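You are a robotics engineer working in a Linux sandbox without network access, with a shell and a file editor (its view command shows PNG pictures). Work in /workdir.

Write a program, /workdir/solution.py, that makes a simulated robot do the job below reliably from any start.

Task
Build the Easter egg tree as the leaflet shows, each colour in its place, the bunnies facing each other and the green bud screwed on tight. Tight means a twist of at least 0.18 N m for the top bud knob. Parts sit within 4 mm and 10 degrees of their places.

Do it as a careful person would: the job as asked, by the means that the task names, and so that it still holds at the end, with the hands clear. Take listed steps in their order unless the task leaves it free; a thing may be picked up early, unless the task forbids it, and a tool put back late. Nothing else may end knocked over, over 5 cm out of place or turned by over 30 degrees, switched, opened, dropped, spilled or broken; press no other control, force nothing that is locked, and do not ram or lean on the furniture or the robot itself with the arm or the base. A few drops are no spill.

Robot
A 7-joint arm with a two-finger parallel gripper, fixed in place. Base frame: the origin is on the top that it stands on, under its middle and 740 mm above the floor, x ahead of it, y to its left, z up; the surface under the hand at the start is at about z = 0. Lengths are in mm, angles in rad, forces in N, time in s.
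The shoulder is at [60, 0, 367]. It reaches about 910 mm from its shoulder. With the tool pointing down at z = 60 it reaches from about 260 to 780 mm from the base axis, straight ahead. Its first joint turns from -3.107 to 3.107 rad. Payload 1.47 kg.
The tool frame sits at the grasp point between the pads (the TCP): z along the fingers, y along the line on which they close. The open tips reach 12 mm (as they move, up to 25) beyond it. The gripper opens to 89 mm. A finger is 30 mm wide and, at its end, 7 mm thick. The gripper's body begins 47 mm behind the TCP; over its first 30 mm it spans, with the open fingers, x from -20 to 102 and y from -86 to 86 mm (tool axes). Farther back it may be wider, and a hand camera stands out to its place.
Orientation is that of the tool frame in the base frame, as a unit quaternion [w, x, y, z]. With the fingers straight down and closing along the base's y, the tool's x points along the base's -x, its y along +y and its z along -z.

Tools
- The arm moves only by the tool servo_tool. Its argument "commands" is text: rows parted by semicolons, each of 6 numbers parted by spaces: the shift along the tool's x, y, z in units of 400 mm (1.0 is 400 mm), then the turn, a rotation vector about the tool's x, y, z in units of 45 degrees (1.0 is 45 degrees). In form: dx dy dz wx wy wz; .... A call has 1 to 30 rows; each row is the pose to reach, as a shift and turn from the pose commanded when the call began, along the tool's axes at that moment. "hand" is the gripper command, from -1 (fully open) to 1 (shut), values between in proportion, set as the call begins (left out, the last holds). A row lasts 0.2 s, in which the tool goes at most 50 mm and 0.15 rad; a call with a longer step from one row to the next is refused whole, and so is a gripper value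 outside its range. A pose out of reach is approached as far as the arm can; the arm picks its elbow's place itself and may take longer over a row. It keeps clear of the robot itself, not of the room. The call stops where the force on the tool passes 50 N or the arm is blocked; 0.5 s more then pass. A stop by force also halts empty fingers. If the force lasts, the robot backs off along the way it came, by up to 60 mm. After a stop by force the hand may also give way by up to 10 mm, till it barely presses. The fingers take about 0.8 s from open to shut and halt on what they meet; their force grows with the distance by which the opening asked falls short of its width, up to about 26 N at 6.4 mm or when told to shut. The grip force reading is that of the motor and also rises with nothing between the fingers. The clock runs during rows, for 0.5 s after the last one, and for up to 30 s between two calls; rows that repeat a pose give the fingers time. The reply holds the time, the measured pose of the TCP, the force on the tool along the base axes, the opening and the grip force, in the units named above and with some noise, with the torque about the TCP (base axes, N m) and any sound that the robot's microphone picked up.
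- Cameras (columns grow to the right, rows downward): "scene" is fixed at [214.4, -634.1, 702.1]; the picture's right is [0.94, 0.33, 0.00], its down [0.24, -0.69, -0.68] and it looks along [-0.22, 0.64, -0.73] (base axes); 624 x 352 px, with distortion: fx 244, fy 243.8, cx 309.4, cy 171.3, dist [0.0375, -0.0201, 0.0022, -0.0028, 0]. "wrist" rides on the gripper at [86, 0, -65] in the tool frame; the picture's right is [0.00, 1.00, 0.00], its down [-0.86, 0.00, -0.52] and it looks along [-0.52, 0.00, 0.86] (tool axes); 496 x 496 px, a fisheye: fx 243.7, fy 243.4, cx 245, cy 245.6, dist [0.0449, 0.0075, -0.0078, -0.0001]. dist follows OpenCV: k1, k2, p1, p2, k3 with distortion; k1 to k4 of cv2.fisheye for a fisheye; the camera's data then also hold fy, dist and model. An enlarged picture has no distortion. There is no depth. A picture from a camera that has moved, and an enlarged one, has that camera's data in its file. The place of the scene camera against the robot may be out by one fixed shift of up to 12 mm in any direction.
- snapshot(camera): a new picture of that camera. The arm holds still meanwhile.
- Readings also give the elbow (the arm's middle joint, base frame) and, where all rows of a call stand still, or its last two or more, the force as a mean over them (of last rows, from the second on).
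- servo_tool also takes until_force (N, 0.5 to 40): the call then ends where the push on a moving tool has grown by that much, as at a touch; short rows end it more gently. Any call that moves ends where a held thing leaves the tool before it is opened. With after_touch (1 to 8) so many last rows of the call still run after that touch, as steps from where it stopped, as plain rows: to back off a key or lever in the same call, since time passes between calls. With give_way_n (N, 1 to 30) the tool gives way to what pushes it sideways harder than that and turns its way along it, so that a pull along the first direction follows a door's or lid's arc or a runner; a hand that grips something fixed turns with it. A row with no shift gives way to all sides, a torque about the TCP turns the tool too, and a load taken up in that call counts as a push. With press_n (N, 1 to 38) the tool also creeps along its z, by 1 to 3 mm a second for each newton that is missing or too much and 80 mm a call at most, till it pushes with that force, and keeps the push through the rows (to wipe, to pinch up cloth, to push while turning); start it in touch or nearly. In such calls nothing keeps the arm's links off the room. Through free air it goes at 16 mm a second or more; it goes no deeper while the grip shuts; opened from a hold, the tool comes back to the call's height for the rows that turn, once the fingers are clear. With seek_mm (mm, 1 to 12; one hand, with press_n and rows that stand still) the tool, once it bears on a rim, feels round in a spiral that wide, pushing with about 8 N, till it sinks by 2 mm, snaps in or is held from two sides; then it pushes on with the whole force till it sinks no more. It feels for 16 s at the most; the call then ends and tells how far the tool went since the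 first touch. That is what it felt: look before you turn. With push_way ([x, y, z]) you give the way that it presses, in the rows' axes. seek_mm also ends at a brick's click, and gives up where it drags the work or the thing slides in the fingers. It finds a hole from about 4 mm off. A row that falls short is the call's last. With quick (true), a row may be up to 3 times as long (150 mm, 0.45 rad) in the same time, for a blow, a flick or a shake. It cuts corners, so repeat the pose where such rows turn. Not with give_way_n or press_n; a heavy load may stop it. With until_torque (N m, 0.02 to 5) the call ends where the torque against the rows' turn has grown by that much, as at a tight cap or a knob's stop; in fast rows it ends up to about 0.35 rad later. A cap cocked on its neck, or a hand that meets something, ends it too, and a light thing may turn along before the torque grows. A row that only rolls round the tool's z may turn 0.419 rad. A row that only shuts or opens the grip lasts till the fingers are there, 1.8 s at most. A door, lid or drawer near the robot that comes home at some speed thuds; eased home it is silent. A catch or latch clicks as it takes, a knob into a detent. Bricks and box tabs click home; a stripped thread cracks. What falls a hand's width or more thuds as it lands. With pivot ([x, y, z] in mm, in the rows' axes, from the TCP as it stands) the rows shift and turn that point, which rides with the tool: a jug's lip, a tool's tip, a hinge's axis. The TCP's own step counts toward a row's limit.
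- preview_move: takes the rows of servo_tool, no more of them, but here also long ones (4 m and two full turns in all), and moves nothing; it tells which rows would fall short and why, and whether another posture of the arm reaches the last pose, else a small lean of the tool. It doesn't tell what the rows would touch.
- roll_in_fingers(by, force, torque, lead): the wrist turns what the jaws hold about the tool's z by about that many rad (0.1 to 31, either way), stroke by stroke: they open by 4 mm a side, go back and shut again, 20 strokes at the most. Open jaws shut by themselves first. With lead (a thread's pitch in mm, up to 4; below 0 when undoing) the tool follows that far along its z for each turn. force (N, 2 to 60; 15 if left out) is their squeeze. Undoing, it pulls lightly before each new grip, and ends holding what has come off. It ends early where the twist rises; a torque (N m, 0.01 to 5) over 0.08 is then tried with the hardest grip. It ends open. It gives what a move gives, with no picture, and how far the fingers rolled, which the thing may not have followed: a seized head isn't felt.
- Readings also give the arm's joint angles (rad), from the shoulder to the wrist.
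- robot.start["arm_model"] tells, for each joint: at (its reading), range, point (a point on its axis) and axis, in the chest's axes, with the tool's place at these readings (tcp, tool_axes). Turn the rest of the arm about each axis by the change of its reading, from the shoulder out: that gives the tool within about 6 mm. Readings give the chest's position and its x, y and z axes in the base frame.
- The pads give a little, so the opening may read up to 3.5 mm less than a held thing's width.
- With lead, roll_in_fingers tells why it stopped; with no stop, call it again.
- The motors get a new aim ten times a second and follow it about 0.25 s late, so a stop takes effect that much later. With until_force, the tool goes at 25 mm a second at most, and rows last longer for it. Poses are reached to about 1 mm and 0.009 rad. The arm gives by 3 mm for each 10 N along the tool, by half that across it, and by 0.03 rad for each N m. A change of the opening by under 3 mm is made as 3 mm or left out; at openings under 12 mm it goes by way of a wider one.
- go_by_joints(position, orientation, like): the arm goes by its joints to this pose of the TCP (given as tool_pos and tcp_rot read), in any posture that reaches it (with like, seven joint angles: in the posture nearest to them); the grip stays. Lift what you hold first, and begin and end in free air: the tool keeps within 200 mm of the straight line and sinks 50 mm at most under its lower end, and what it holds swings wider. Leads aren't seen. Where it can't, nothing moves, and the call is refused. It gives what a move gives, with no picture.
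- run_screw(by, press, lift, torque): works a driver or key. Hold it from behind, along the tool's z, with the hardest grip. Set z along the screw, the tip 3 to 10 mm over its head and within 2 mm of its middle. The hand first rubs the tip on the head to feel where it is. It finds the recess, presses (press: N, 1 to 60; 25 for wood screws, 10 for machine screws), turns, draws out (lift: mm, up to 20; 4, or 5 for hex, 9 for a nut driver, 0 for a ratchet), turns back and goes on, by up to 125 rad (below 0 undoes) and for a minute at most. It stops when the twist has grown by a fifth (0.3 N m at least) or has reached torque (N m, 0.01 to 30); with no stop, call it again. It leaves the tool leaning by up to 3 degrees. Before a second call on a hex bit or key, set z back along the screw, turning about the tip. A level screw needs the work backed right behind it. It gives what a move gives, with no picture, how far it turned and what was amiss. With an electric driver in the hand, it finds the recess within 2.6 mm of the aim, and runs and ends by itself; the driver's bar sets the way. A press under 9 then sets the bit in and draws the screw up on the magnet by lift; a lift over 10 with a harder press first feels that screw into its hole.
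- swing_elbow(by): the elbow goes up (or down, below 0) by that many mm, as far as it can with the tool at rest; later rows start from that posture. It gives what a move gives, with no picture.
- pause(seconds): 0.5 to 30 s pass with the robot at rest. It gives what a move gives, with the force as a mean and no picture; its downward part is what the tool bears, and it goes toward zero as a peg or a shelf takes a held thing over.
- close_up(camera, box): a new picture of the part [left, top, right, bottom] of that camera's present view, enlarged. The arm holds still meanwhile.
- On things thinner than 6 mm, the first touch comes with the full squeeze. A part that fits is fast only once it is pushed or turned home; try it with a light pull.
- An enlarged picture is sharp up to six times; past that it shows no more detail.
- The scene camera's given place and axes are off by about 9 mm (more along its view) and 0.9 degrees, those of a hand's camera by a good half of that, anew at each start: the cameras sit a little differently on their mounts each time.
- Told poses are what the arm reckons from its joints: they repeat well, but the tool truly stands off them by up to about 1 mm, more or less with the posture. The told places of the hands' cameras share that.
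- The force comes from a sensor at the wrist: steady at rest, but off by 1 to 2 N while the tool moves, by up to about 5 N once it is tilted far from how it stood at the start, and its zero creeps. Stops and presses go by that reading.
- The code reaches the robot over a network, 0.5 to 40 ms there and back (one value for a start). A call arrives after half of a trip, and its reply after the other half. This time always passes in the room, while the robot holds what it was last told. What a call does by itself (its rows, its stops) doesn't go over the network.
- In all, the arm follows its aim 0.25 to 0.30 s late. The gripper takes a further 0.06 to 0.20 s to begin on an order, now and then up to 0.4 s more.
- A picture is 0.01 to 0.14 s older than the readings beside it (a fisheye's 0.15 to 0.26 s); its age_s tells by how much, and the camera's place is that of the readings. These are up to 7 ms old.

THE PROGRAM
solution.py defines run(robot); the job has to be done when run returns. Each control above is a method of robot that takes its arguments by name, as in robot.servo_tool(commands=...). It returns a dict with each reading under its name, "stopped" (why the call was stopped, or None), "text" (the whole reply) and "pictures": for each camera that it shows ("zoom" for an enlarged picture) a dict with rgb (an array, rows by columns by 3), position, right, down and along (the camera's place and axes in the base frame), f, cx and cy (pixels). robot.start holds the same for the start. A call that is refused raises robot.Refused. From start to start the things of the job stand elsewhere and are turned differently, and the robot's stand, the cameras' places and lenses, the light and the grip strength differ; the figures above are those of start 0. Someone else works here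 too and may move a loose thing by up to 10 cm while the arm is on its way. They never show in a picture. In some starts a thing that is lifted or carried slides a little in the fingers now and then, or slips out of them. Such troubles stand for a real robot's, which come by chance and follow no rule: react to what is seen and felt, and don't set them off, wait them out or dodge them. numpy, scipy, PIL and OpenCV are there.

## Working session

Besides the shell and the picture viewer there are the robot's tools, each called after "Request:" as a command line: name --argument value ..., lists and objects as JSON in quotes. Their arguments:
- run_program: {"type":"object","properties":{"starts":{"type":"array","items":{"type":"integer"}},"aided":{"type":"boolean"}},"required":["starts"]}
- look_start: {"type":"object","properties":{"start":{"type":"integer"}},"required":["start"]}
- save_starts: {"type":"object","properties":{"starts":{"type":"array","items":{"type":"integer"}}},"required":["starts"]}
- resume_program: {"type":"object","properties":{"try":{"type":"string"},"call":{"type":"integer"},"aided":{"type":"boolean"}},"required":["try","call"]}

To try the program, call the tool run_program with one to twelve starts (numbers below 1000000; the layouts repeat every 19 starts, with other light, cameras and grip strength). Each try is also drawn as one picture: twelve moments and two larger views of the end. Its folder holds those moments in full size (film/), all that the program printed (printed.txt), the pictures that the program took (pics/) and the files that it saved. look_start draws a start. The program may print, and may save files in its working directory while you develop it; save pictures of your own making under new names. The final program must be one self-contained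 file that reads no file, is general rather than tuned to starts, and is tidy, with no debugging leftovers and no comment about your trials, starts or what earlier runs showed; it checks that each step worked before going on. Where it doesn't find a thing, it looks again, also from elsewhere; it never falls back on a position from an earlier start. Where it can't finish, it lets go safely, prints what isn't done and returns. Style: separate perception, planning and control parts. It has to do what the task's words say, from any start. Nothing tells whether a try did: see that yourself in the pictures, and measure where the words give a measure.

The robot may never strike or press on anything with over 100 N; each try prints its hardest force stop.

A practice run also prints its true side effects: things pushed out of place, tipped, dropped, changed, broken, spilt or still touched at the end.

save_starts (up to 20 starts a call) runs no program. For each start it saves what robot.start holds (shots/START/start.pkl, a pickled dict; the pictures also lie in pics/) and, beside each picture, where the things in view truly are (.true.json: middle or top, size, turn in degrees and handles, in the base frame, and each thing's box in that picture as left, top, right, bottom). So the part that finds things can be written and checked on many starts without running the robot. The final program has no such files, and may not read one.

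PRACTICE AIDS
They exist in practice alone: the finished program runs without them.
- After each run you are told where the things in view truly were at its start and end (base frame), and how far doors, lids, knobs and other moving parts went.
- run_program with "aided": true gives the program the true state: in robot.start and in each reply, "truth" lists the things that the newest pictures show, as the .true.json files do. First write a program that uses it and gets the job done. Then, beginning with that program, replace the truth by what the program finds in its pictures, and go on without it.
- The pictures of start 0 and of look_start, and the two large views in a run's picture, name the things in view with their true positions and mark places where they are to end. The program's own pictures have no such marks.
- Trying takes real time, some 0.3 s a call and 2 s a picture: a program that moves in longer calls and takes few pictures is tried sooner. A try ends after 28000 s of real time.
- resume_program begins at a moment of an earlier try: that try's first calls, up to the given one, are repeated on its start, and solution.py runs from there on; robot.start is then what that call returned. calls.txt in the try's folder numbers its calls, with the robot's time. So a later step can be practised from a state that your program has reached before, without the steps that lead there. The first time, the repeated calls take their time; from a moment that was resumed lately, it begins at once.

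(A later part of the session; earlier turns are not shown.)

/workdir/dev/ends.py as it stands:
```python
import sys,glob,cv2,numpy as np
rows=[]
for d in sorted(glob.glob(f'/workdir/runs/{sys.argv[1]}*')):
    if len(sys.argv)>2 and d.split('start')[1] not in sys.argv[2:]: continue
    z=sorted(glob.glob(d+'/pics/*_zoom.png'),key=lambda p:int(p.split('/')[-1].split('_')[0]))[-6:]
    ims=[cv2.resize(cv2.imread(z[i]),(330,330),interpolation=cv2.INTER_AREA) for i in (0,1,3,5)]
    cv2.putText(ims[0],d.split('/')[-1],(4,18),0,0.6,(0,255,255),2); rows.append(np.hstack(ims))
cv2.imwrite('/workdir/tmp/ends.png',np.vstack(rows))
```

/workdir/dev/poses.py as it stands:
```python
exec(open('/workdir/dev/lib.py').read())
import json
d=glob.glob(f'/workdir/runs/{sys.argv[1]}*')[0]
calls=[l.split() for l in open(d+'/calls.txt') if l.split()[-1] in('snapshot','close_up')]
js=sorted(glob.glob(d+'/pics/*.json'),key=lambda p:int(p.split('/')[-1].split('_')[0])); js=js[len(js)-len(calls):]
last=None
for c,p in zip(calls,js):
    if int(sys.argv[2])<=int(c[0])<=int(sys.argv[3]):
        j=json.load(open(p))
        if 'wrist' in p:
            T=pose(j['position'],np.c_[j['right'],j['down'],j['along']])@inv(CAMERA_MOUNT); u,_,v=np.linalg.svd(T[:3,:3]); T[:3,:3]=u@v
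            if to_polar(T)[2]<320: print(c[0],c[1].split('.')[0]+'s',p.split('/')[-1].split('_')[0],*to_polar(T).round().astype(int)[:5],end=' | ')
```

View /workdir/tmp/ends.png

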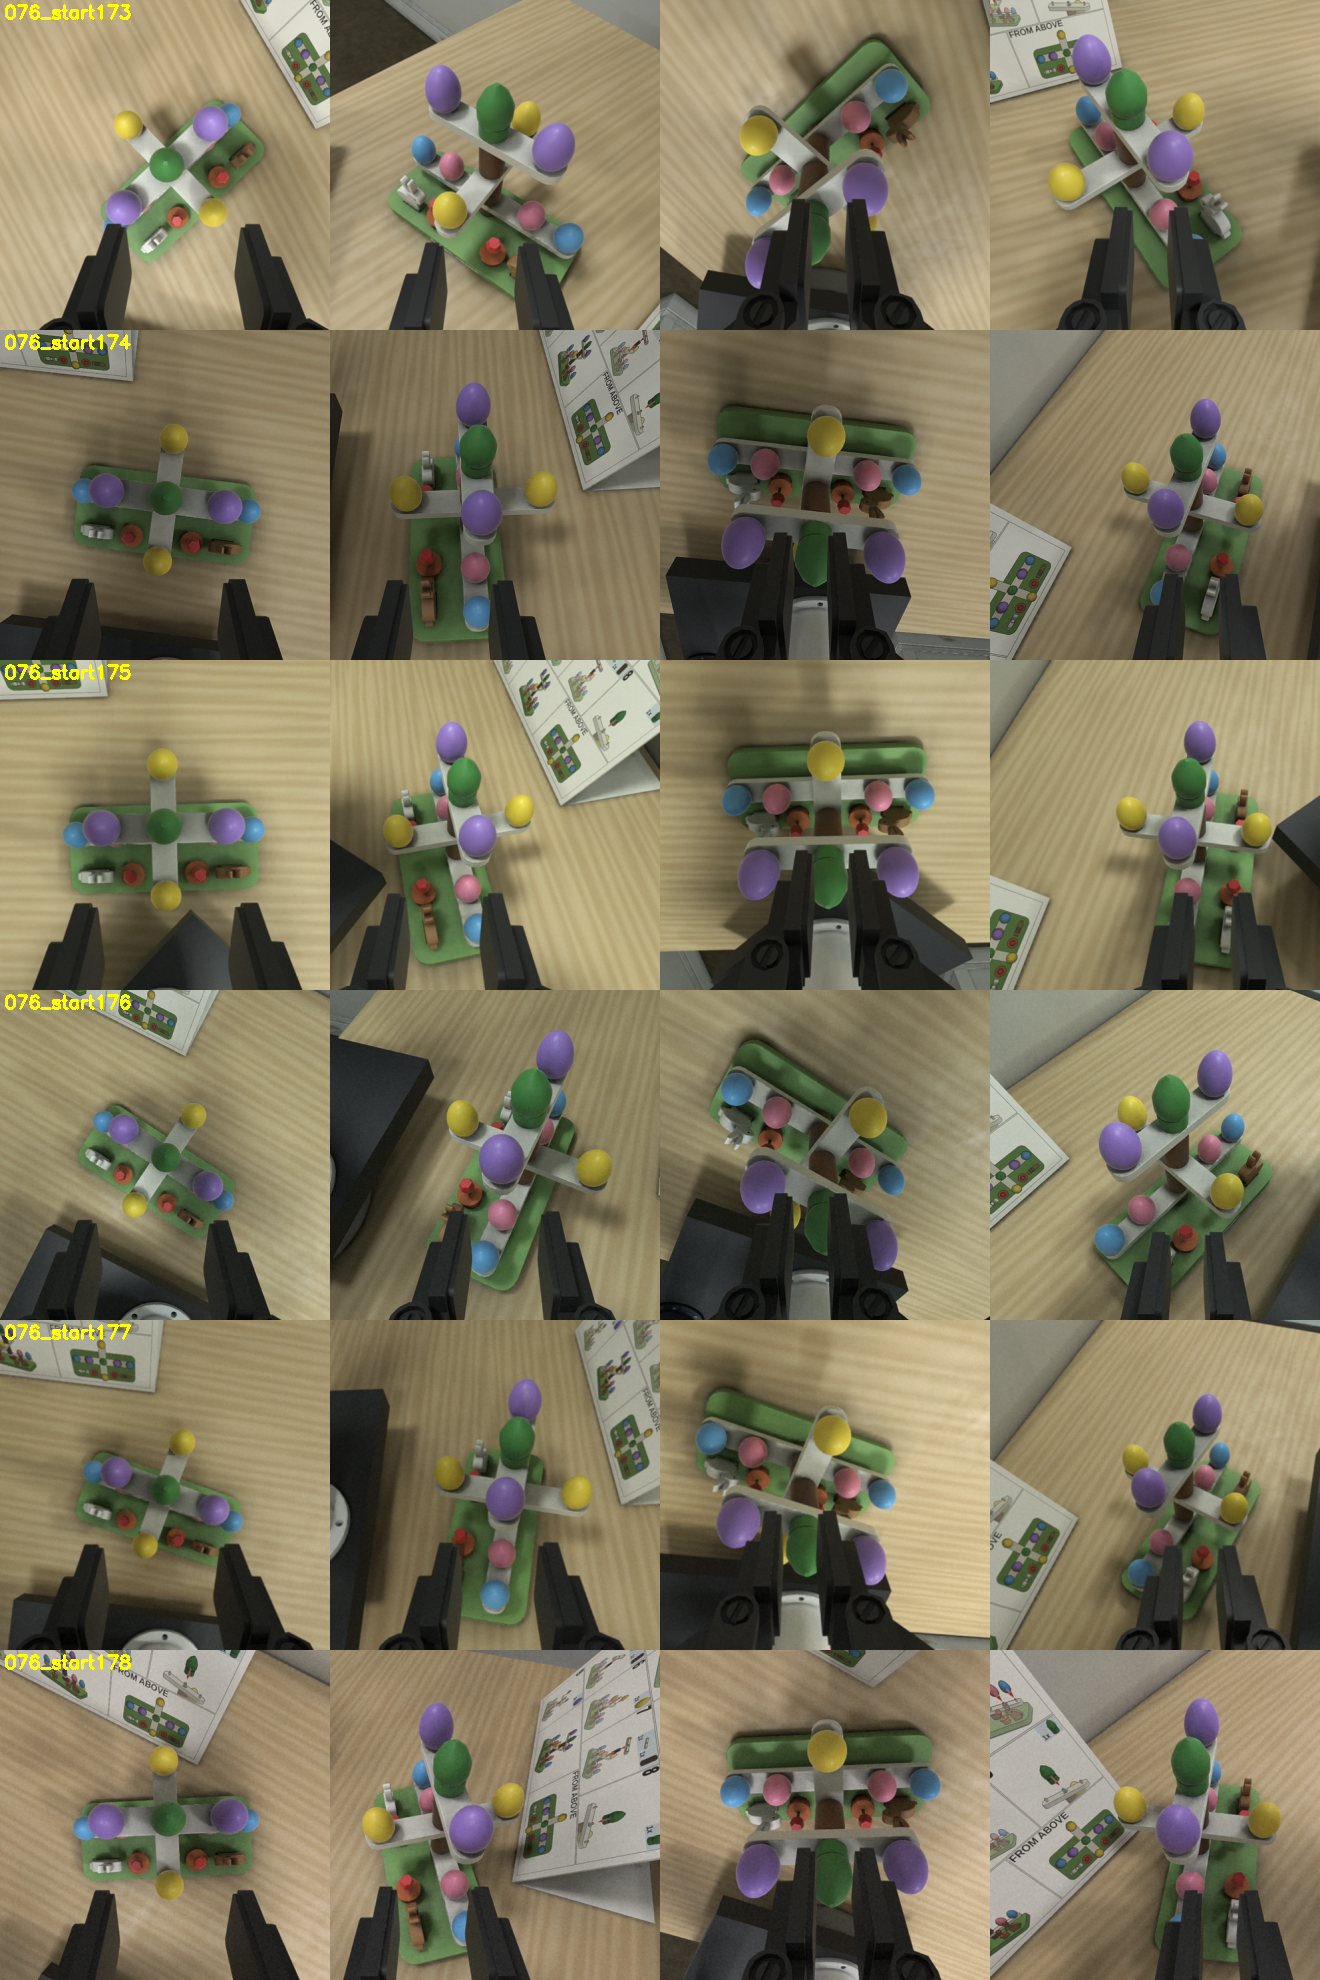

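Request:
run_program --starts '[198,180,181,182,183,184]'

```text
start 198: the program ran to its end; ended at 1518 s after 1069 calls; force stops 0; side effects: none; picture: runs/077_start198/film.png
truly, at the start (base frame, mm): tree stand middle [257.0, 323.0, 97.0], turned -90.0 degrees; short trunk sleeve middle [131.0, 621.0, 11.0], turned 82.0 degrees; long branch middle [247.0, 549.0, 12.0], turned -2.0 degrees; painted egg middle [338.0, -39.0, 21.0], turned -2.0 degrees; painted egg middle [349.0, -181.0, 21.0], turned 81.0 degrees; painted egg middle [283.0, -31.0, 21.0], turned 151.0 degrees; painted egg middle [299.0, 48.0, 21.0], turned 27.0 degrees; long trunk sleeve middle [352.0, 628.0, 25.0], turned -77.0 degrees; medium branch middle [142.0, 767.0, 12.0], turned -89.0 degrees; painted egg middle [191.0, 126.0, 21.0], turned -137.0 degrees; painted egg middle [399.0, 256.0, 21.0], turned -59.0 degrees; long trunk sleeve middle [448.0, 584.0, 25.0], turned -17.0 degrees; short branch middle [380.0, 377.0, 12.0], turned -90.0 degrees; painted egg middle [457.0, 44.0, 21.0], turned -152.0 degrees; painted egg middle [222.0, -70.0, 21.0], turned 38.0 degrees; wooden bunny middle [405.0, 82.0, 38.0], turned -86.0 degrees
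truly, at the end (base frame, mm): tree stand middle [257.0, 323.0, 97.0], turned -90.0 degrees; short trunk sleeve middle [277.0, 324.0, 34.0], turned -127.0 degrees; long branch middle [277.0, 323.0, 56.0], turned 90.0 degrees; painted egg middle [277.0, 264.0, 78.0], turned -33.0 degrees; painted egg middle [277.0, 383.0, 78.0], turned -163.0 degrees; painted egg middle [277.0, 215.0, 78.0], turned 86.0 degrees; painted egg middle [278.0, 431.0, 78.0], turned 116.0 degrees; long trunk sleeve middle [277.0, 323.0, 82.0], turned 102.0 degrees; medium branch middle [277.0, 323.0, 118.0], turned 180.0 degrees; painted egg middle [347.0, 323.0, 140.0], turned -123.0 degrees; painted egg middle [207.0, 324.0, 140.0], turned 19.0 degrees; long trunk sleeve middle [277.0, 324.0, 144.0], turned -78.0 degrees; short branch middle [277.0, 323.0, 180.0], turned -91.0 degrees; painted egg middle [279.0, 379.0, 201.0], turned -77.0 degrees; painted egg middle [276.0, 267.0, 201.0], turned 8.0 degrees; wooden bunny middle [224.0, 415.0, 53.0], turned -90.0 degrees
Setback: the bud has slipped out of the hand.
The tree is built and the bud is tight.

start 180: the program ran to its end; ended at 1468 s after 995 calls; force stops 0; side effects: none; picture: runs/077_start180/film.png
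truly, at the start (base frame, mm): tree stand middle [278.0, 195.0, 97.0], turned -123.0 degrees; short trunk sleeve middle [41.0, 406.0, 11.0], turned -108.0 degrees; long branch middle [408.0, 503.0, 12.0], turned 91.0 degrees; painted egg middle [361.0, -100.0, 21.0], turned 77.0 degrees; painted egg middle [140.0, -261.0, 21.0], turned 96.0 degrees; painted egg middle [424.0, -118.0, 21.0], turned 109.0 degrees; painted egg middle [176.0, -170.0, 21.0], turned 64.0 degrees; long trunk sleeve middle [81.0, 499.0, 25.0], turned 128.0 degrees; medium branch middle [265.0, 525.0, 12.0], turned 6.0 degrees; painted egg middle [201.0, -17.0, 21.0], turned -26.0 degrees; painted egg middle [419.0, -220.0, 21.0], turned -99.0 degrees; long trunk sleeve middle [160.0, 391.0, 25.0], turned -84.0 degrees; short branch middle [221.0, 653.0, 12.0], turned 112.0 degrees; painted egg middle [252.0, -143.0, 21.0], turned 66.0 degrees; painted egg middle [416.0, -24.0, 21.0], turned -94.0 degrees; wooden bunny middle [294.0, -45.0, 38.0], turned -108.0 degrees
truly, at the end (base frame, mm): tree stand middle [310.0, 228.0, 97.0], turned -111.0 degrees; short trunk sleeve middle [328.0, 221.0, 34.0], turned 65.0 degrees; long branch middle [329.0, 221.0, 56.0], turned -111.0 degrees; painted egg middle [350.0, 277.0, 78.0], turned 145.0 degrees; painted egg middle [308.0, 165.0, 78.0], turned 83.0 degrees; painted egg middle [368.0, 322.0, 78.0], turned 176.0 degrees; painted egg middle [291.0, 120.0, 78.0], turned 43.0 degrees; long trunk sleeve middle [329.0, 221.0, 82.0], turned 108.0 degrees; medium branch middle [329.0, 221.0, 118.0], turned -21.0 degrees; painted egg middle [394.0, 196.0, 140.0], turned -62.0 degrees; painted egg middle [264.0, 247.0, 140.0], turned 89.0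 degrees; long trunk sleeve middle [329.0, 222.0, 144.0], turned -120.0 degrees; short branch middle [329.0, 221.0, 180.0], turned 69.0 degrees; painted egg middle [309.0, 170.0, 201.0], turned -2.0 degrees; painted egg middle [349.0, 273.0, 201.0], turned -10.0 degrees; wooden bunny middle [311.0, 326.0, 53.0], turned -111.0 degrees
The tree is built and the bud is tight.

start 181: the program ran to its end; ended at 1718 s after 1201 calls; force stops 0; side effects: none; picture: runs/077_start181/film.png
truly, at the start (base frame, mm): tree stand middle [241.0, -106.0, 97.0], turned -89.0 degrees; short trunk sleeve middle [126.0, 325.0, 11.0], turned -20.0 degrees; long branch middle [314.0, 80.0, 12.0], turned 171.0 degrees; painted egg middle [561.0, -301.0, 21.0], turned -107.0 degrees; painted egg middle [602.0, -204.0, 21.0], turned -43.0 degrees; painted egg middle [420.0, -527.0, 21.0], turned 59.0 degrees; painted egg middle [191.0, -575.0, 21.0], turned 17.0 degrees; long trunk sleeve middle [81.0, 393.0, 25.0], turned 131.0 degrees; medium branch middle [347.0, 203.0, 12.0], turned 35.0 degrees; painted egg middle [192.0, -491.0, 21.0], turned -93.0 degrees; painted egg middle [383.0, -113.0, 21.0], turned 148.0 degrees; long trunk sleeve middle [386.0, 398.0, 25.0], turned 162.0 degrees; short branch middle [258.0, 335.0, 12.0], turned -13.0 degrees; painted egg middle [326.0, -356.0, 21.0], turned -156.0 degrees; painted egg middle [82.0, -373.0, 21.0], turned 140.0 degrees; wooden bunny middle [368.0, -279.0, 38.0], turned -72.0 degrees
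truly, at the end (base frame, mm): tree stand middle [243.0, -196.0, 97.0], turned -101.0 degrees; short trunk sleeve middle [263.0, -200.0, 34.0], turned -2.0 degrees; long branch middle [262.0, -199.0, 56.0], turned 78.0 degrees; painted egg middle [274.0, -141.0, 78.0], turned -27.0 degrees; painted egg middle [250.0, -258.0, 78.0], turned -25.0 degrees; painted egg middle [241.0, -305.0, 78.0], turned 46.0 degrees; painted egg middle [284.0, -94.0, 78.0], turned 155.0 degrees; long trunk sleeve middle [263.0, -200.0, 144.0], turned 47.0 degrees; medium branch middle [262.0, -199.0, 118.0], turned -12.0 degrees; painted egg middle [194.0, -185.0, 139.0], turned -165.0 degrees; painted egg middle [331.0, -214.0, 139.0], turned 151.0 degrees; long trunk sleeve middle [262.0, -199.0, 82.0], turned -104.0 degrees; short branch middle [262.0, -200.0, 180.0], turned -103.0 degrees; painted egg middle [274.0, -145.0, 201.0], turned -63.0 degrees; painted egg middle [251.0, -255.0, 201.0], turned 143.0 degrees; wooden bunny middle [226.0, -100.0, 53.0], turned -101.0 degrees
Setback: there is no free route.
Setback: the long sleeve is not where it was.
The tree is built and the bud is tight.

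start 182: the program ran to its end; ended at 1657 s after 1149 calls; force stops 0; side effects: none; picture: runs/077_start182/film.png
truly, at the start (base frame, mm): tree stand middle [292.0, 107.0, 97.0], turned -89.0 degrees; short trunk sleeve middle [438.0, 482.0, 11.0], turned -40.0 degrees; long branch middle [216.0, 293.0, 12.0], turned -6.0 degrees; painted egg middle [334.0, -211.0, 21.0], turned -9.0 degrees; painted egg middle [595.0, 21.0, 21.0], turned 67.0 degrees; painted egg middle [402.0, 115.0, 21.0], turned -42.0 degrees; painted egg middle [405.0, -334.0, 21.0], turned 105.0 degrees; long trunk sleeve middle [422.0, 345.0, 25.0], turned 148.0 degrees; medium branch middle [266.0, 643.0, 12.0], turned 179.0 degrees; painted egg middle [221.0, -228.0, 21.0], turned -119.0 degrees; painted egg middle [105.0, -274.0, 21.0], turned 11.0 degrees; long trunk sleeve middle [73.0, 512.0, 25.0], turned -15.0 degrees; short branch middle [240.0, 439.0, 12.0], turned 110.0 degrees; painted egg middle [136.0, -379.0, 21.0], turned -165.0 degrees; painted egg middle [459.0, -232.0, 21.0], turned -103.0 degrees; wooden bunny middle [415.0, -108.0, 38.0], turned -69.0 degrees
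truly, at the end (base frame, mm): tree stand middle [292.0, 107.0, 97.0], turned -88.0 degrees; short trunk sleeve middle [312.0, 108.0, 34.0], turned 112.0 degrees; long branch middle [311.0, 108.0, 56.0], turned -89.0 degrees; painted egg middle [310.0, 167.0, 78.0], turned 113.0 degrees; painted egg middle [312.0, 48.0, 78.0], turned 90.0 degrees; painted egg middle [313.0, 0.0, 78.0], turned -115.0 degrees; painted egg middle [309.0, 215.0, 78.0], turned -119.0 degrees; long trunk sleeve middle [312.0, 108.0, 144.0], turned 104.0 degrees; medium branch middle [311.0, 108.0, 118.0], turned -179.0 degrees; painted egg middle [242.0, 107.0, 139.0], turned -57.0 degrees; painted egg middle [381.0, 109.0, 139.0], turned 90.0 degrees; long trunk sleeve middle [312.0, 107.0, 82.0], turned -73.0 degrees; short branch middle [312.0, 108.0, 180.0], turned 90.0 degrees; painted egg middle [312.0, 52.0, 201.0], turned -179.0 degrees; painted egg middle [311.0, 163.0, 201.0], turned 17.0 degrees; wooden bunny middle [254.0, 196.0, 53.0], turned -88.0 degrees
Setback: the white bunny found no way in.
The tree is built and the bud is tight.

start 183: the program ran to its end; ended at 664 s after 5422 calls; force stops 0; side effects: none; picture: runs/077_start183/film.png
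truly, at the start (base frame, mm): tree stand middle [249.0, 41.0, 97.0], turned 87.0 degrees; short trunk sleeve middle [397.0, 385.0, 11.0], turned -147.0 degrees; long branch middle [79.0, 302.0, 12.0], turned -54.0 degrees; painted egg middle [392.0, 67.0, 21.0], turned 47.0 degrees; painted egg middle [125.0, -263.0, 21.0], turned -115.0 degrees; painted egg middle [353.0, -201.0, 21.0], turned 123.0 degrees; painted egg middle [65.0, -374.0, 21.0], turned 129.0 degrees; long trunk sleeve middle [409.0, 179.0, 25.0], turned -39.0 degrees; medium branch middle [198.0, 486.0, 12.0], turned -88.0 degrees; painted egg middle [274.0, -397.0, 21.0], turned -32.0 degrees; painted egg middle [186.0, -351.0, 21.0], turned 25.0 degrees; long trunk sleeve middle [304.0, 374.0, 25.0], turned -85.0 degrees; short branch middle [291.0, 300.0, 12.0], turned 19.0 degrees; painted egg middle [387.0, -444.0, 21.0], turned 68.0 degrees; painted egg middle [382.0, -379.0, 21.0], turned 156.0 degrees; wooden bunny middle [275.0, -175.0, 38.0], turned -110.0 degrees
truly, at the end (base frame, mm): tree stand middle [291.0, 42.0, 97.0], turned 99.0 degrees; short trunk sleeve middle [272.0, 38.0, 34.0], turned -3.0 degrees; long branch middle [79.0, 302.0, 12.0], turned -54.0 degrees; painted egg middle [392.0, 67.0, 21.0], turned 47.0 degrees; painted egg middle [125.0, -263.0, 21.0], turned -115.0 degrees; painted egg middle [353.0, -201.0, 21.0], turned 123.0 degrees; painted egg middle [65.0, -374.0, 21.0], turned 129.0 degrees; long trunk sleeve middle [409.0, 179.0, 25.0], turned -39.0 degrees; medium branch middle [198.0, 486.0, 12.0], turned -88.0 degrees; painted egg middle [274.0, -397.0, 21.0], turned -32.0 degrees; painted egg middle [186.0, -351.0, 21.0], turned 25.0 degrees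; long trunk sleeve middle [304.0, 374.0, 25.0], turned -85.0 degrees; short branch middle [291.0, 300.0, 12.0], turned 19.0 degrees; painted egg middle [387.0, -444.0, 21.0], turned 68.0 degrees; painted egg middle [382.0, -379.0, 21.0], turned 156.0 degrees; wooden bunny middle [340.0, -42.0, 53.0], turned 99.0 degrees
Setback: a move fell short.
Setback: there is no place to look from.
Setback: there is no place to look from.
Setback: there is no place to look from.
Setback: there is no place to look from.
Setback: there is no place to look from.
Setback: there is no place to look from.
Setback: there is no place to look from.
Not done: long branch, pink egg, pink egg, blue egg, blue egg, long sleeve, medium branch, yellow egg, yellow egg, long sleeve, short branch, bud, purple egg, purple egg, tightening the bud

start 184: the program ran to its end; ended at 2180 s after 1450 calls; force stops 0; side effects: none; picture: runs/077_start184/film.png
truly, at the start (base frame, mm): tree stand middle [264.0, -55.0, 97.0], turned -95.0 degrees; short trunk sleeve middle [444.0, 157.0, 11.0], turned 78.0 degrees; long branch middle [281.0, 128.0, 12.0], turned 2.0 degrees; painted egg middle [121.0, -239.0, 21.0], turned 156.0 degrees; painted egg middle [490.0, -181.0, 21.0], turned 69.0 degrees; painted egg middle [228.0, -495.0, 21.0], turned 89.0 degrees; painted egg middle [382.0, -552.0, 21.0], turned -41.0 degrees; long trunk sleeve middle [402.0, 298.0, 25.0], turned 42.0 degrees; medium branch middle [320.0, 312.0, 12.0], turned -81.0 degrees; painted egg middle [222.0, -438.0, 21.0], turned 66.0 degrees; painted egg middle [600.0, -267.0, 21.0], turned -23.0 degrees; long trunk sleeve middle [74.0, 238.0, 25.0], turned -154.0 degrees; short branch middle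 [175.0, 337.0, 12.0], turned -163.0 degrees; painted egg middle [399.0, -229.0, 21.0], turned -160.0 degrees; painted egg middle [130.0, -446.0, 21.0], turned -64.0 degrees; wooden bunny middle [341.0, -274.0, 38.0], turned -116.0 degrees
truly, at the end (base frame, mm): tree stand middle [264.0, -55.0, 97.0], turned -95.0 degrees; long branch middle [284.0, -57.0, 56.0], turned -95.0 degrees; painted egg middle [279.0, -116.0, 78.0], turned 137.0 degrees; painted egg middle [290.0, 3.0, 78.0], turned 168.0 degrees; painted egg middle [294.0, 51.0, 78.0], turned -125.0 degrees; painted egg middle [275.0, -164.0, 78.0], turned -137.0 degrees; long trunk sleeve middle [285.0, -57.0, 82.0], turned -172.0 degrees; medium branch middle [284.0, -57.0, 118.0], turned 174.0 degrees; painted egg middle [215.0, -50.0, 140.0], turned 106.0 degrees; painted egg middle [353.0, -64.0, 140.0], turned 93.0 degrees; long trunk sleeve middle [284.0, -58.0, 144.0], turned 123.0 degrees; short branch middle [284.0, -57.0, 180.0], turned 84.0 degrees; painted egg middle [279.0, -112.0, 201.0], turned 164.0 degrees; painted egg middle [290.0, -2.0, 201.0], turned 81.0 degrees; wooden bunny middle [238.0, 38.0, 53.0], turned -95.0 degrees; potted wooden tulip middle [227.0, -95.0, 46.0], turned 62.0 degrees
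Setback: the tulip has slipped out of the hand.
Setback: the tulip is not where it was.
Setback: the blue egg sits too badly in the hand.
Setback: the bud does not come tight.
The tree is built and the bud is tight.
```

```bash
cd /workdir; python3 dev/ends.py 077 198 180 181 182 184; awk '{n=substr($4,1,4); if (n==p && n=="prev") c++; else { if (c) printf "(x%d) ", c+1; c=0; printf "%s:%d:%s ", $1,$2,n}; p=n}' runs/077_start183/calls.txt | tr ' ' '\n' | tail -75 | tr '\n' ' '; echo; python3 dev/poses.py 077_start183 330 520; ls runs/077_start183/film
```

```text
268:329:serv 269:330:serv 270:331:serv 271:333:serv 272:334:serv 273:335:serv 274:337:serv 275:338:serv 276:338:clos 277:340:serv 278:340:snap 279:340:clos 280:342:serv 281:342:snap 282:342:clos 283:343:serv 284:344:serv 285:346:serv 286:347:serv 287:349:serv 288:351:serv 289:353:serv 290:355:serv 291:355:snap 292:355:clos 293:355:prev 294:358:serv 295:358:prev (x2) 297:360:serv 298:360:prev 299:365:serv 300:366:swin 301:369:serv 302:369:snap 303:369:clos 304:371:serv 305:372:serv 306:373:serv 307:375:serv 308:378:serv 309:378:clos 310:380:serv 311:383:serv 312:383:clos 313:383:prev (x7) 320:387:serv 321:389:go_b 322:390:go_b 323:391:go_b 324:392:go_b 325:394:go_b 326:394:prev 327:399:serv 328:401:swin 329:404:serv 330:405:swin 331:407:serv 332:407:snap 333:407:clos 334:408:serv 335:408:snap 336:408:clos 337:410:serv 338:411:serv 339:413:serv 340:414:serv 341:415:serv 342:421:serv 343:428:serv 344:430:serv 345:431:serv 346:437:serv 347:437:prev 
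332 407s 368 8 208 251 61 63 | 335 408s 371 8 209 231 61 63 | 00_0s.png
01_24s.png
02_49s.png
03_81s.png
04_135s.png
05_177s.png
06_221s.png
07_274s.png
08_338s.png
09_444s.png
10_545s.png
11_664s.png
```

View /workdir/runs/077_start183/film.png

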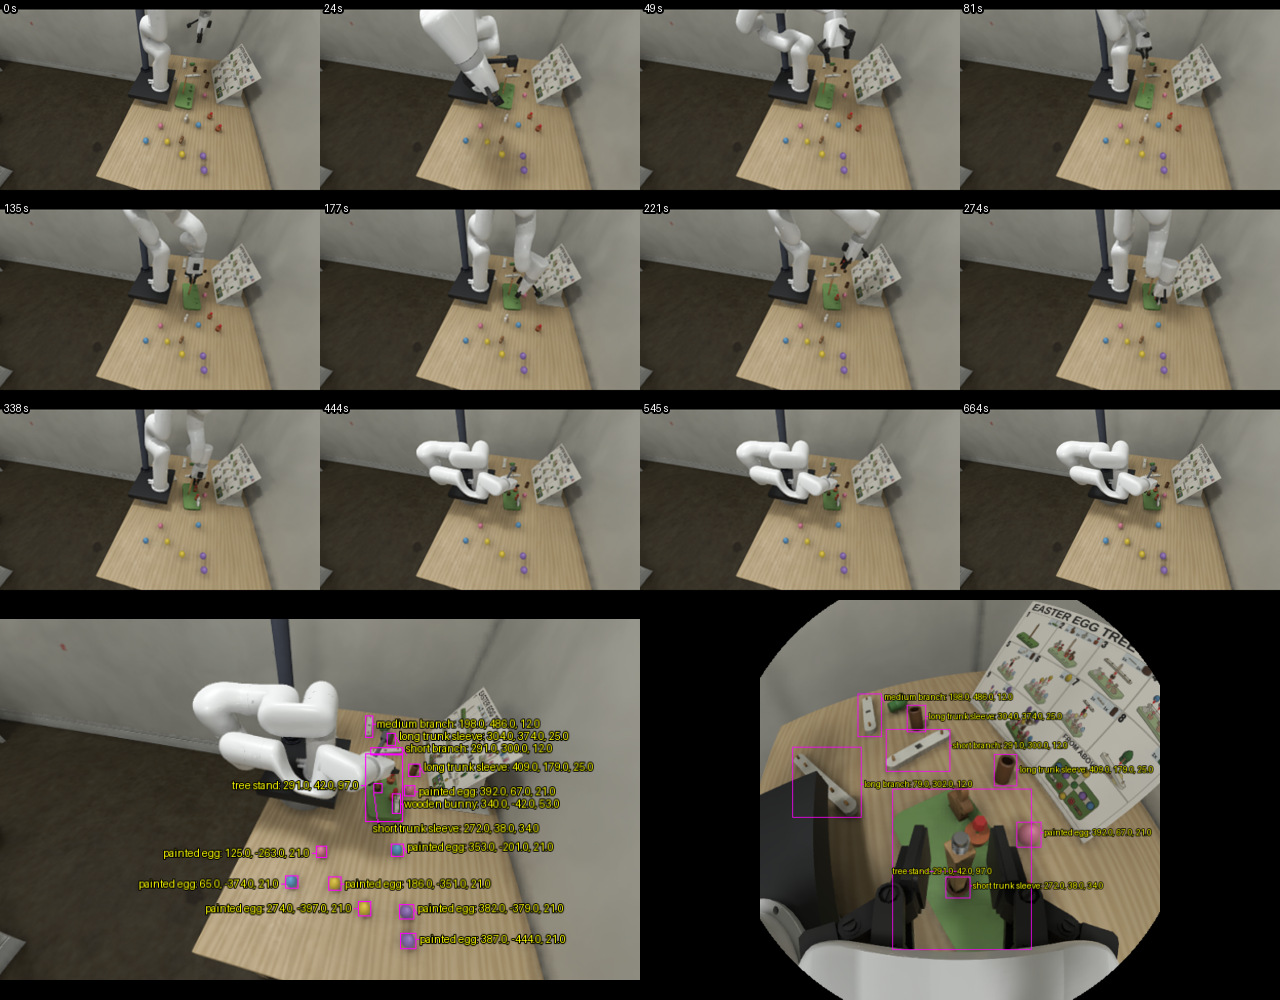

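View /workdir/tmp/ends.png

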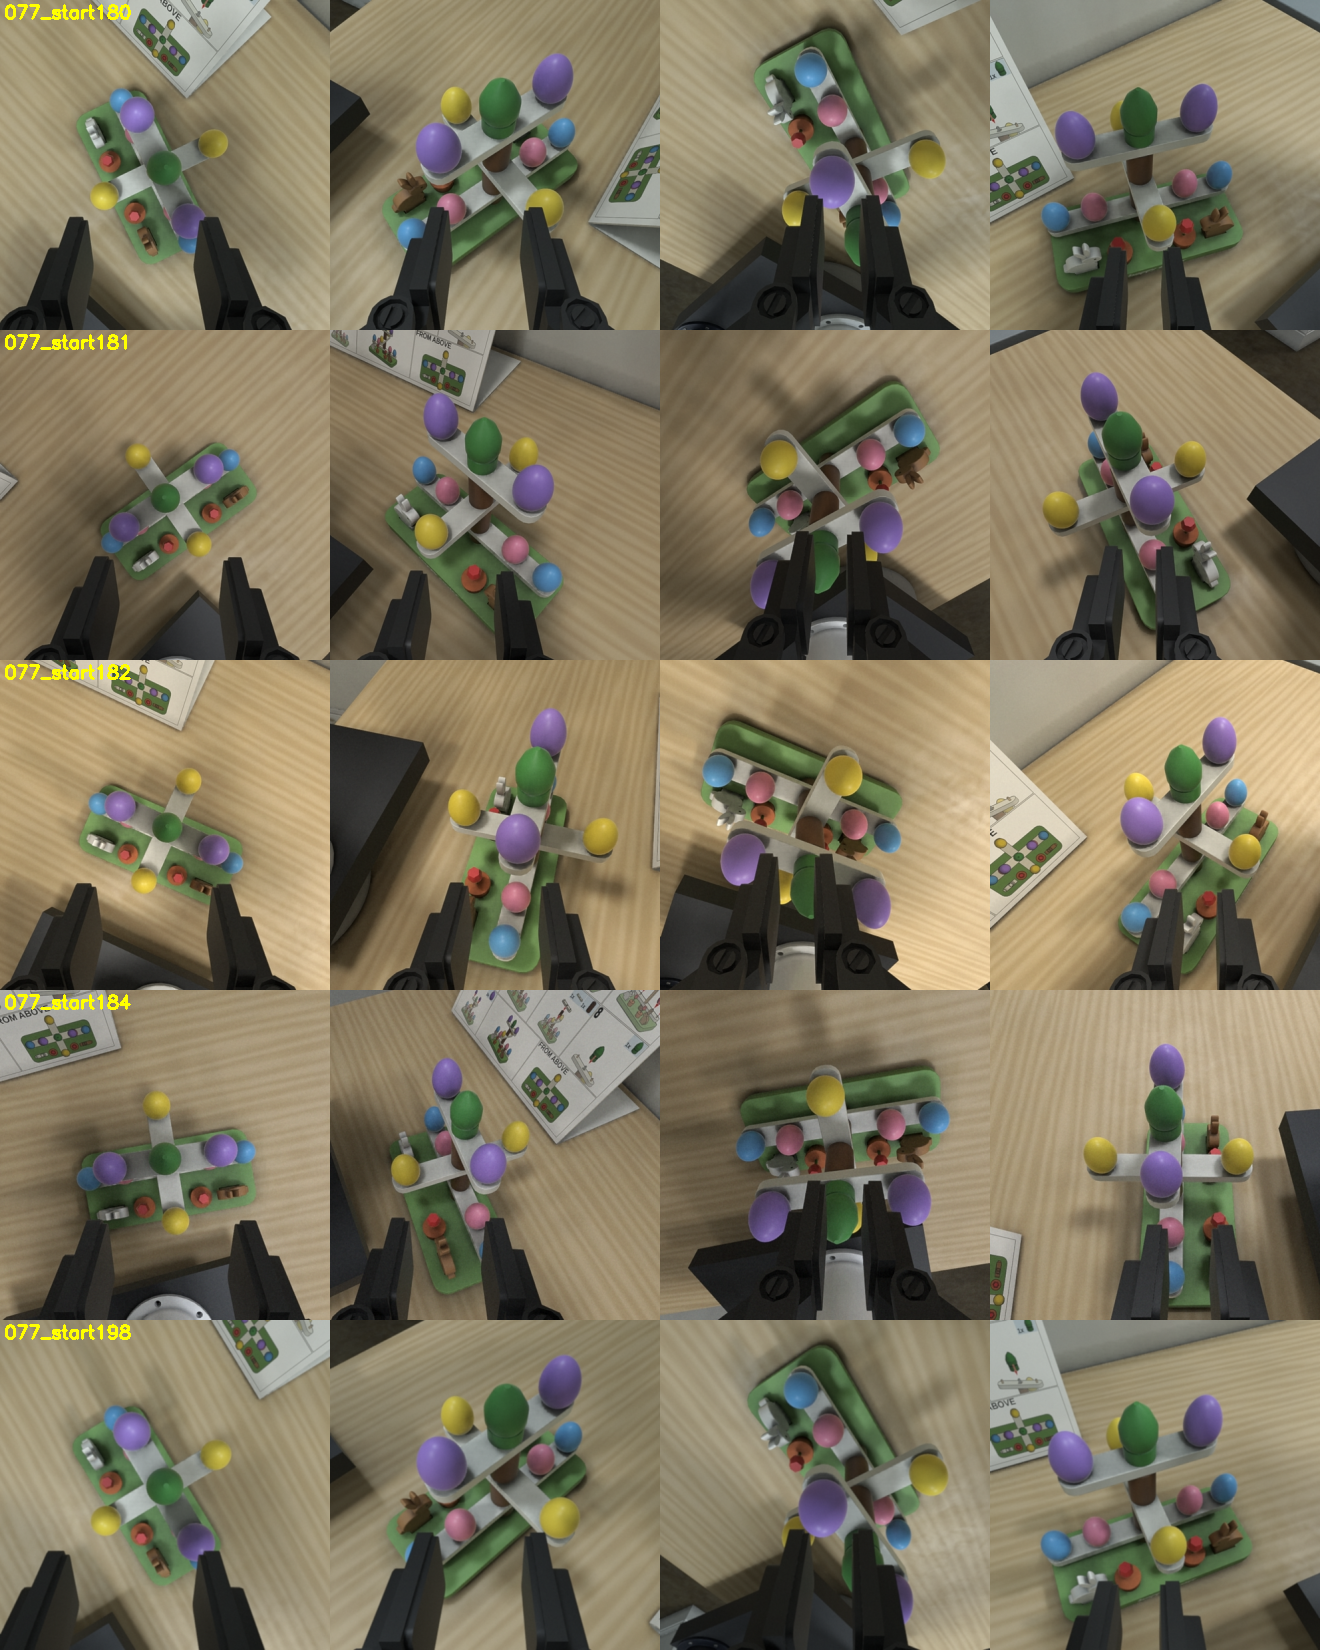

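```bash
cd /workdir; grep -n "class Arm" -A48 src/e_control.py; grep -n "def way_back" -B2 -A22 src/e_control.py; cat > solution.py <<'E'
import numpy as np
from scipy.spatial.transform import Rotation
def run(robot):
    print(robot.start['text'])
    w,x,y,z=robot.start['tcp_rot']; R=Rotation.from_quat([x,y,z,w]).as_matrix()
    for name,d in dict(up=(0,0,1),down=(0,0,-1),out=(1,0,0),inn=(-1,0,0),left=(0,1,0),right=(0,-1,0),back=-R[:,2]).items():
        v=R.T@np.array(d,float)
        print(name, str(robot.preview_move(commands=';'.join('%f %f %f 0 0 0'%tuple(v*k/400) for k in (5,15,30,60))))[:500])
E
```

```text
20:class Arm:
21-    """Moves the hand and takes its pictures. tool is the hand's pose, in the frame that the pictures are told in."""
22-
23-    ROWS_A_CALL = 20
24-
25-    def __init__(self, robot):
26-        self.robot, self.camera = robot, Camera()
27-        self.offset = np.zeros(3)
28-        self.held, self.grip_gap, self.release_gap = None, 0.0, 0.0
29-        self.read(robot.start)
30-        self.lens = self.wide_view().picture
31-
32-    def read(self, reply):
33-        w, x, y, z = reply["tcp_rot"]
34-        self.told = np.array(reply["tool_pos"], float)
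35-        self.tool = pose(self.told + self.offset, Rotation.from_quat([x, y, z, w]).as_matrix())
36-        self.joints = np.array(reply["joint angles"], float)
37-        self.gap, self.squeeze, self.torque = reply["finger_gap"], reply["grip_force"], np.array(reply["ft_torque"])
38-        return reply
39-
40-    @property
41-    def polar(self):
42-        polar, winding = to_polar(self.tool), np.degrees(self.joints[6] + self.joints[4] * np.cos(self.joints[5]))
43-        polar[3] = wrap(polar[3] + winding) - winding
44-        return polar
45-
46-    @property
47-    def load(self):
48-        return moved_balls(self.held.pose, part_balls(self.held.kind)) if self.held else None
49-
50-    # ---- Pictures -------------------------------------------------------------------------------
51-
52-    def note_view(self, picture):
53-        view = View(self.camera, picture, self.gap, self.held)
54-        self.tool, self.offset = view.tool, view.tool[:3, 3] - self.told
55-        return view
56-
57-    def wide_view(self):
58-        return self.note_view(self.robot.snapshot(camera="wrist")["pictures"]["wrist"])
59-
60-    def enlarged_view(self, centre, half):
61-        size = np.array(self.lens["rgb"].shape[1::-1])
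62-        centre = np.clip(centre, half + 1, size - half - 1)
63-        box = [int(value) for value in np.r_[centre - half, centre + half]]
64-        return self.note_view(self.robot.close_up(camera="wrist", box=box)["pictures"]["zoom"])
65-
66-    def view_of(self, points, margin=6):
67-        """An enlarged view that takes in these points of the base frame."""
68-        local = apply(inv(self.tool @ self.camera.mount), points)
243-
244-    @contextlib.contextmanager
245:    def way_back(self):
246-        """If what follows goes wrong, the hand comes straight back to where it is now."""
247-        tool, gap = self.tool, self.gap
248-        try:
249-            yield
250-        except Trouble:
251-            if not self.held:
252-                self.set_gap(max(gap, self.gap))
253-            self.line_to(tool, 5)
254-            raise
255-
256-    def set_gap(self, gap):
257-        self.servo([UPRIGHT] * 3, hand=float(np.clip(1 - 2 * gap / WIDEST_GAP, -1, 1)))
```

Request:
resume_program --try "077_start183" --call 346

```text
start 183: the program ran to its end; ended at 437 s after 7 calls; force stops 0; side effects: none; picture: runs/078_start183/film.png
truly, at the start (base frame, mm): tree stand middle [249.0, 41.0, 97.0], turned 87.0 degrees; short trunk sleeve middle [397.0, 385.0, 11.0], turned -147.0 degrees; long branch middle [79.0, 302.0, 12.0], turned -54.0 degrees; painted egg middle [392.0, 67.0, 21.0], turned 47.0 degrees; painted egg middle [125.0, -263.0, 21.0], turned -115.0 degrees; painted egg middle [353.0, -201.0, 21.0], turned 123.0 degrees; painted egg middle [65.0, -374.0, 21.0], turned 129.0 degrees; long trunk sleeve middle [409.0, 179.0, 25.0], turned -39.0 degrees; medium branch middle [198.0, 486.0, 12.0], turned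 -88.0 degrees; painted egg middle [274.0, -397.0, 21.0], turned -32.0 degrees; painted egg middle [186.0, -351.0, 21.0], turned 25.0 degrees; long trunk sleeve middle [304.0, 374.0, 25.0], turned -85.0 degrees; short branch middle [291.0, 300.0, 12.0], turned 19.0 degrees; painted egg middle [387.0, -444.0, 21.0], turned 68.0 degrees; painted egg middle [382.0, -379.0, 21.0], turned 156.0 degrees; wooden bunny middle [275.0, -175.0, 38.0], turned -110.0 degrees
truly, at the end (base frame, mm): tree stand middle [291.0, 42.0, 97.0], turned 99.0 degrees; short trunk sleeve middle [272.0, 38.0, 34.0], turned -3.0 degrees; long branch middle [79.0, 302.0, 12.0], turned -54.0 degrees; painted egg middle [392.0, 67.0, 21.0], turned 47.0 degrees; painted egg middle [125.0, -263.0, 21.0], turned -115.0 degrees; painted egg middle [353.0, -201.0, 21.0], turned 123.0 degrees; painted egg middle [65.0, -374.0, 21.0], turned 129.0 degrees; long trunk sleeve middle [409.0, 179.0, 25.0], turned -39.0 degrees; medium branch middle [198.0, 486.0, 12.0], turned -88.0 degrees; painted egg middle [274.0, -397.0, 21.0], turned -32.0 degrees; painted egg middle [186.0, -351.0, 21.0], turned 25.0 degrees; long trunk sleeve middle [304.0, 374.0, 25.0], turned -85.0 degrees; short branch middle [291.0, 300.0, 12.0], turned 19.0 degrees; painted egg middle [387.0, -444.0, 21.0], turned 68.0 degrees; painted egg middle [382.0, -379.0, 21.0], turned 156.0 degrees; wooden bunny middle [340.0, -42.0, 53.0], turned 99.0 degrees
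clock: 437.1
tool_pos: [267.4, 29.4, 167.3]
tcp_rot: [-0.294, 0.701, 0.485, 0.432]
contact_force: [1.1, -1.3, 0.0]
ft_torque: [0.09, 0.02, 0.18]
finger_gap: 36.0
grip_force: 0.0
joint angles: [-2.995, 1.59, 1.026, 2.974, -1.018, 1.211, -1.468]
elbow: [-223.2, -87.1, 334.0]
out of reach, approached as far as the arm can: row 16 (row 16: the arm would meet the robot's body; short by 8.0 mm and 0.0 rad)
joints allow a turn about the tool's z of: [0.0, -1.571]
chest position: [-0.1, -0.1, 367.0]
chest axes: [[1.0, 0.0, 0.0], [0.0, 1.0, 0.0], [0.0, 0.0, 1.0]]
up {'stopped': None, 'text': "would fall short: row 1, 2, 3, 4 (row 1: the arm would meet the robot's body; short by 5.0 mm and 0.0 rad; another posture of the arm reaches the last pose)", 'would fall short': "row 1, 2, 3, 4 (row 1: the arm would meet the robot's body; short by 5.0 mm and 0.0 rad; another posture of the arm reaches the last pose)", 'pictures': {}}
down {'stopped': None, 'text': 'every row is in reach', 'every row is in reach': '', 'pictures': {}}
out {'stopped': None, 'text': 'every row is in reach', 'every row is in reach': '', 'pictures': {}}
inn {'stopped': None, 'text': "would fall short: row 1, 2, 3, 4 (row 1: the arm would meet the robot's body; short by 5.0 mm and 0.0 rad; another posture of the arm reaches the last pose)", 'would fall short': "row 1, 2, 3, 4 (row 1: the arm would meet the robot's body; short by 5.0 mm and 0.0 rad; another posture of the arm reaches the last pose)", 'pictures': {}}
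left {'stopped': None, 'text': "would fall short: row 1, 2, 3, 4 (row 1: the arm would meet the robot's body; short by 5.0 mm and 0.0 rad; another posture of the arm reaches the last pose)", 'would fall short': "row 1, 2, 3, 4 (row 1: the arm would meet the robot's body; short by 5.0 mm and 0.0 rad; another posture of the arm reaches the last pose)", 'pictures': {}}
right {'stopped': None, 'text': 'every row is in reach', 'every row is in reach': '', 'pictures': {}}
back {'stopped': None, 'text': 'every row is in reach', 'every row is in reach': '', 'pictures': {}}
```

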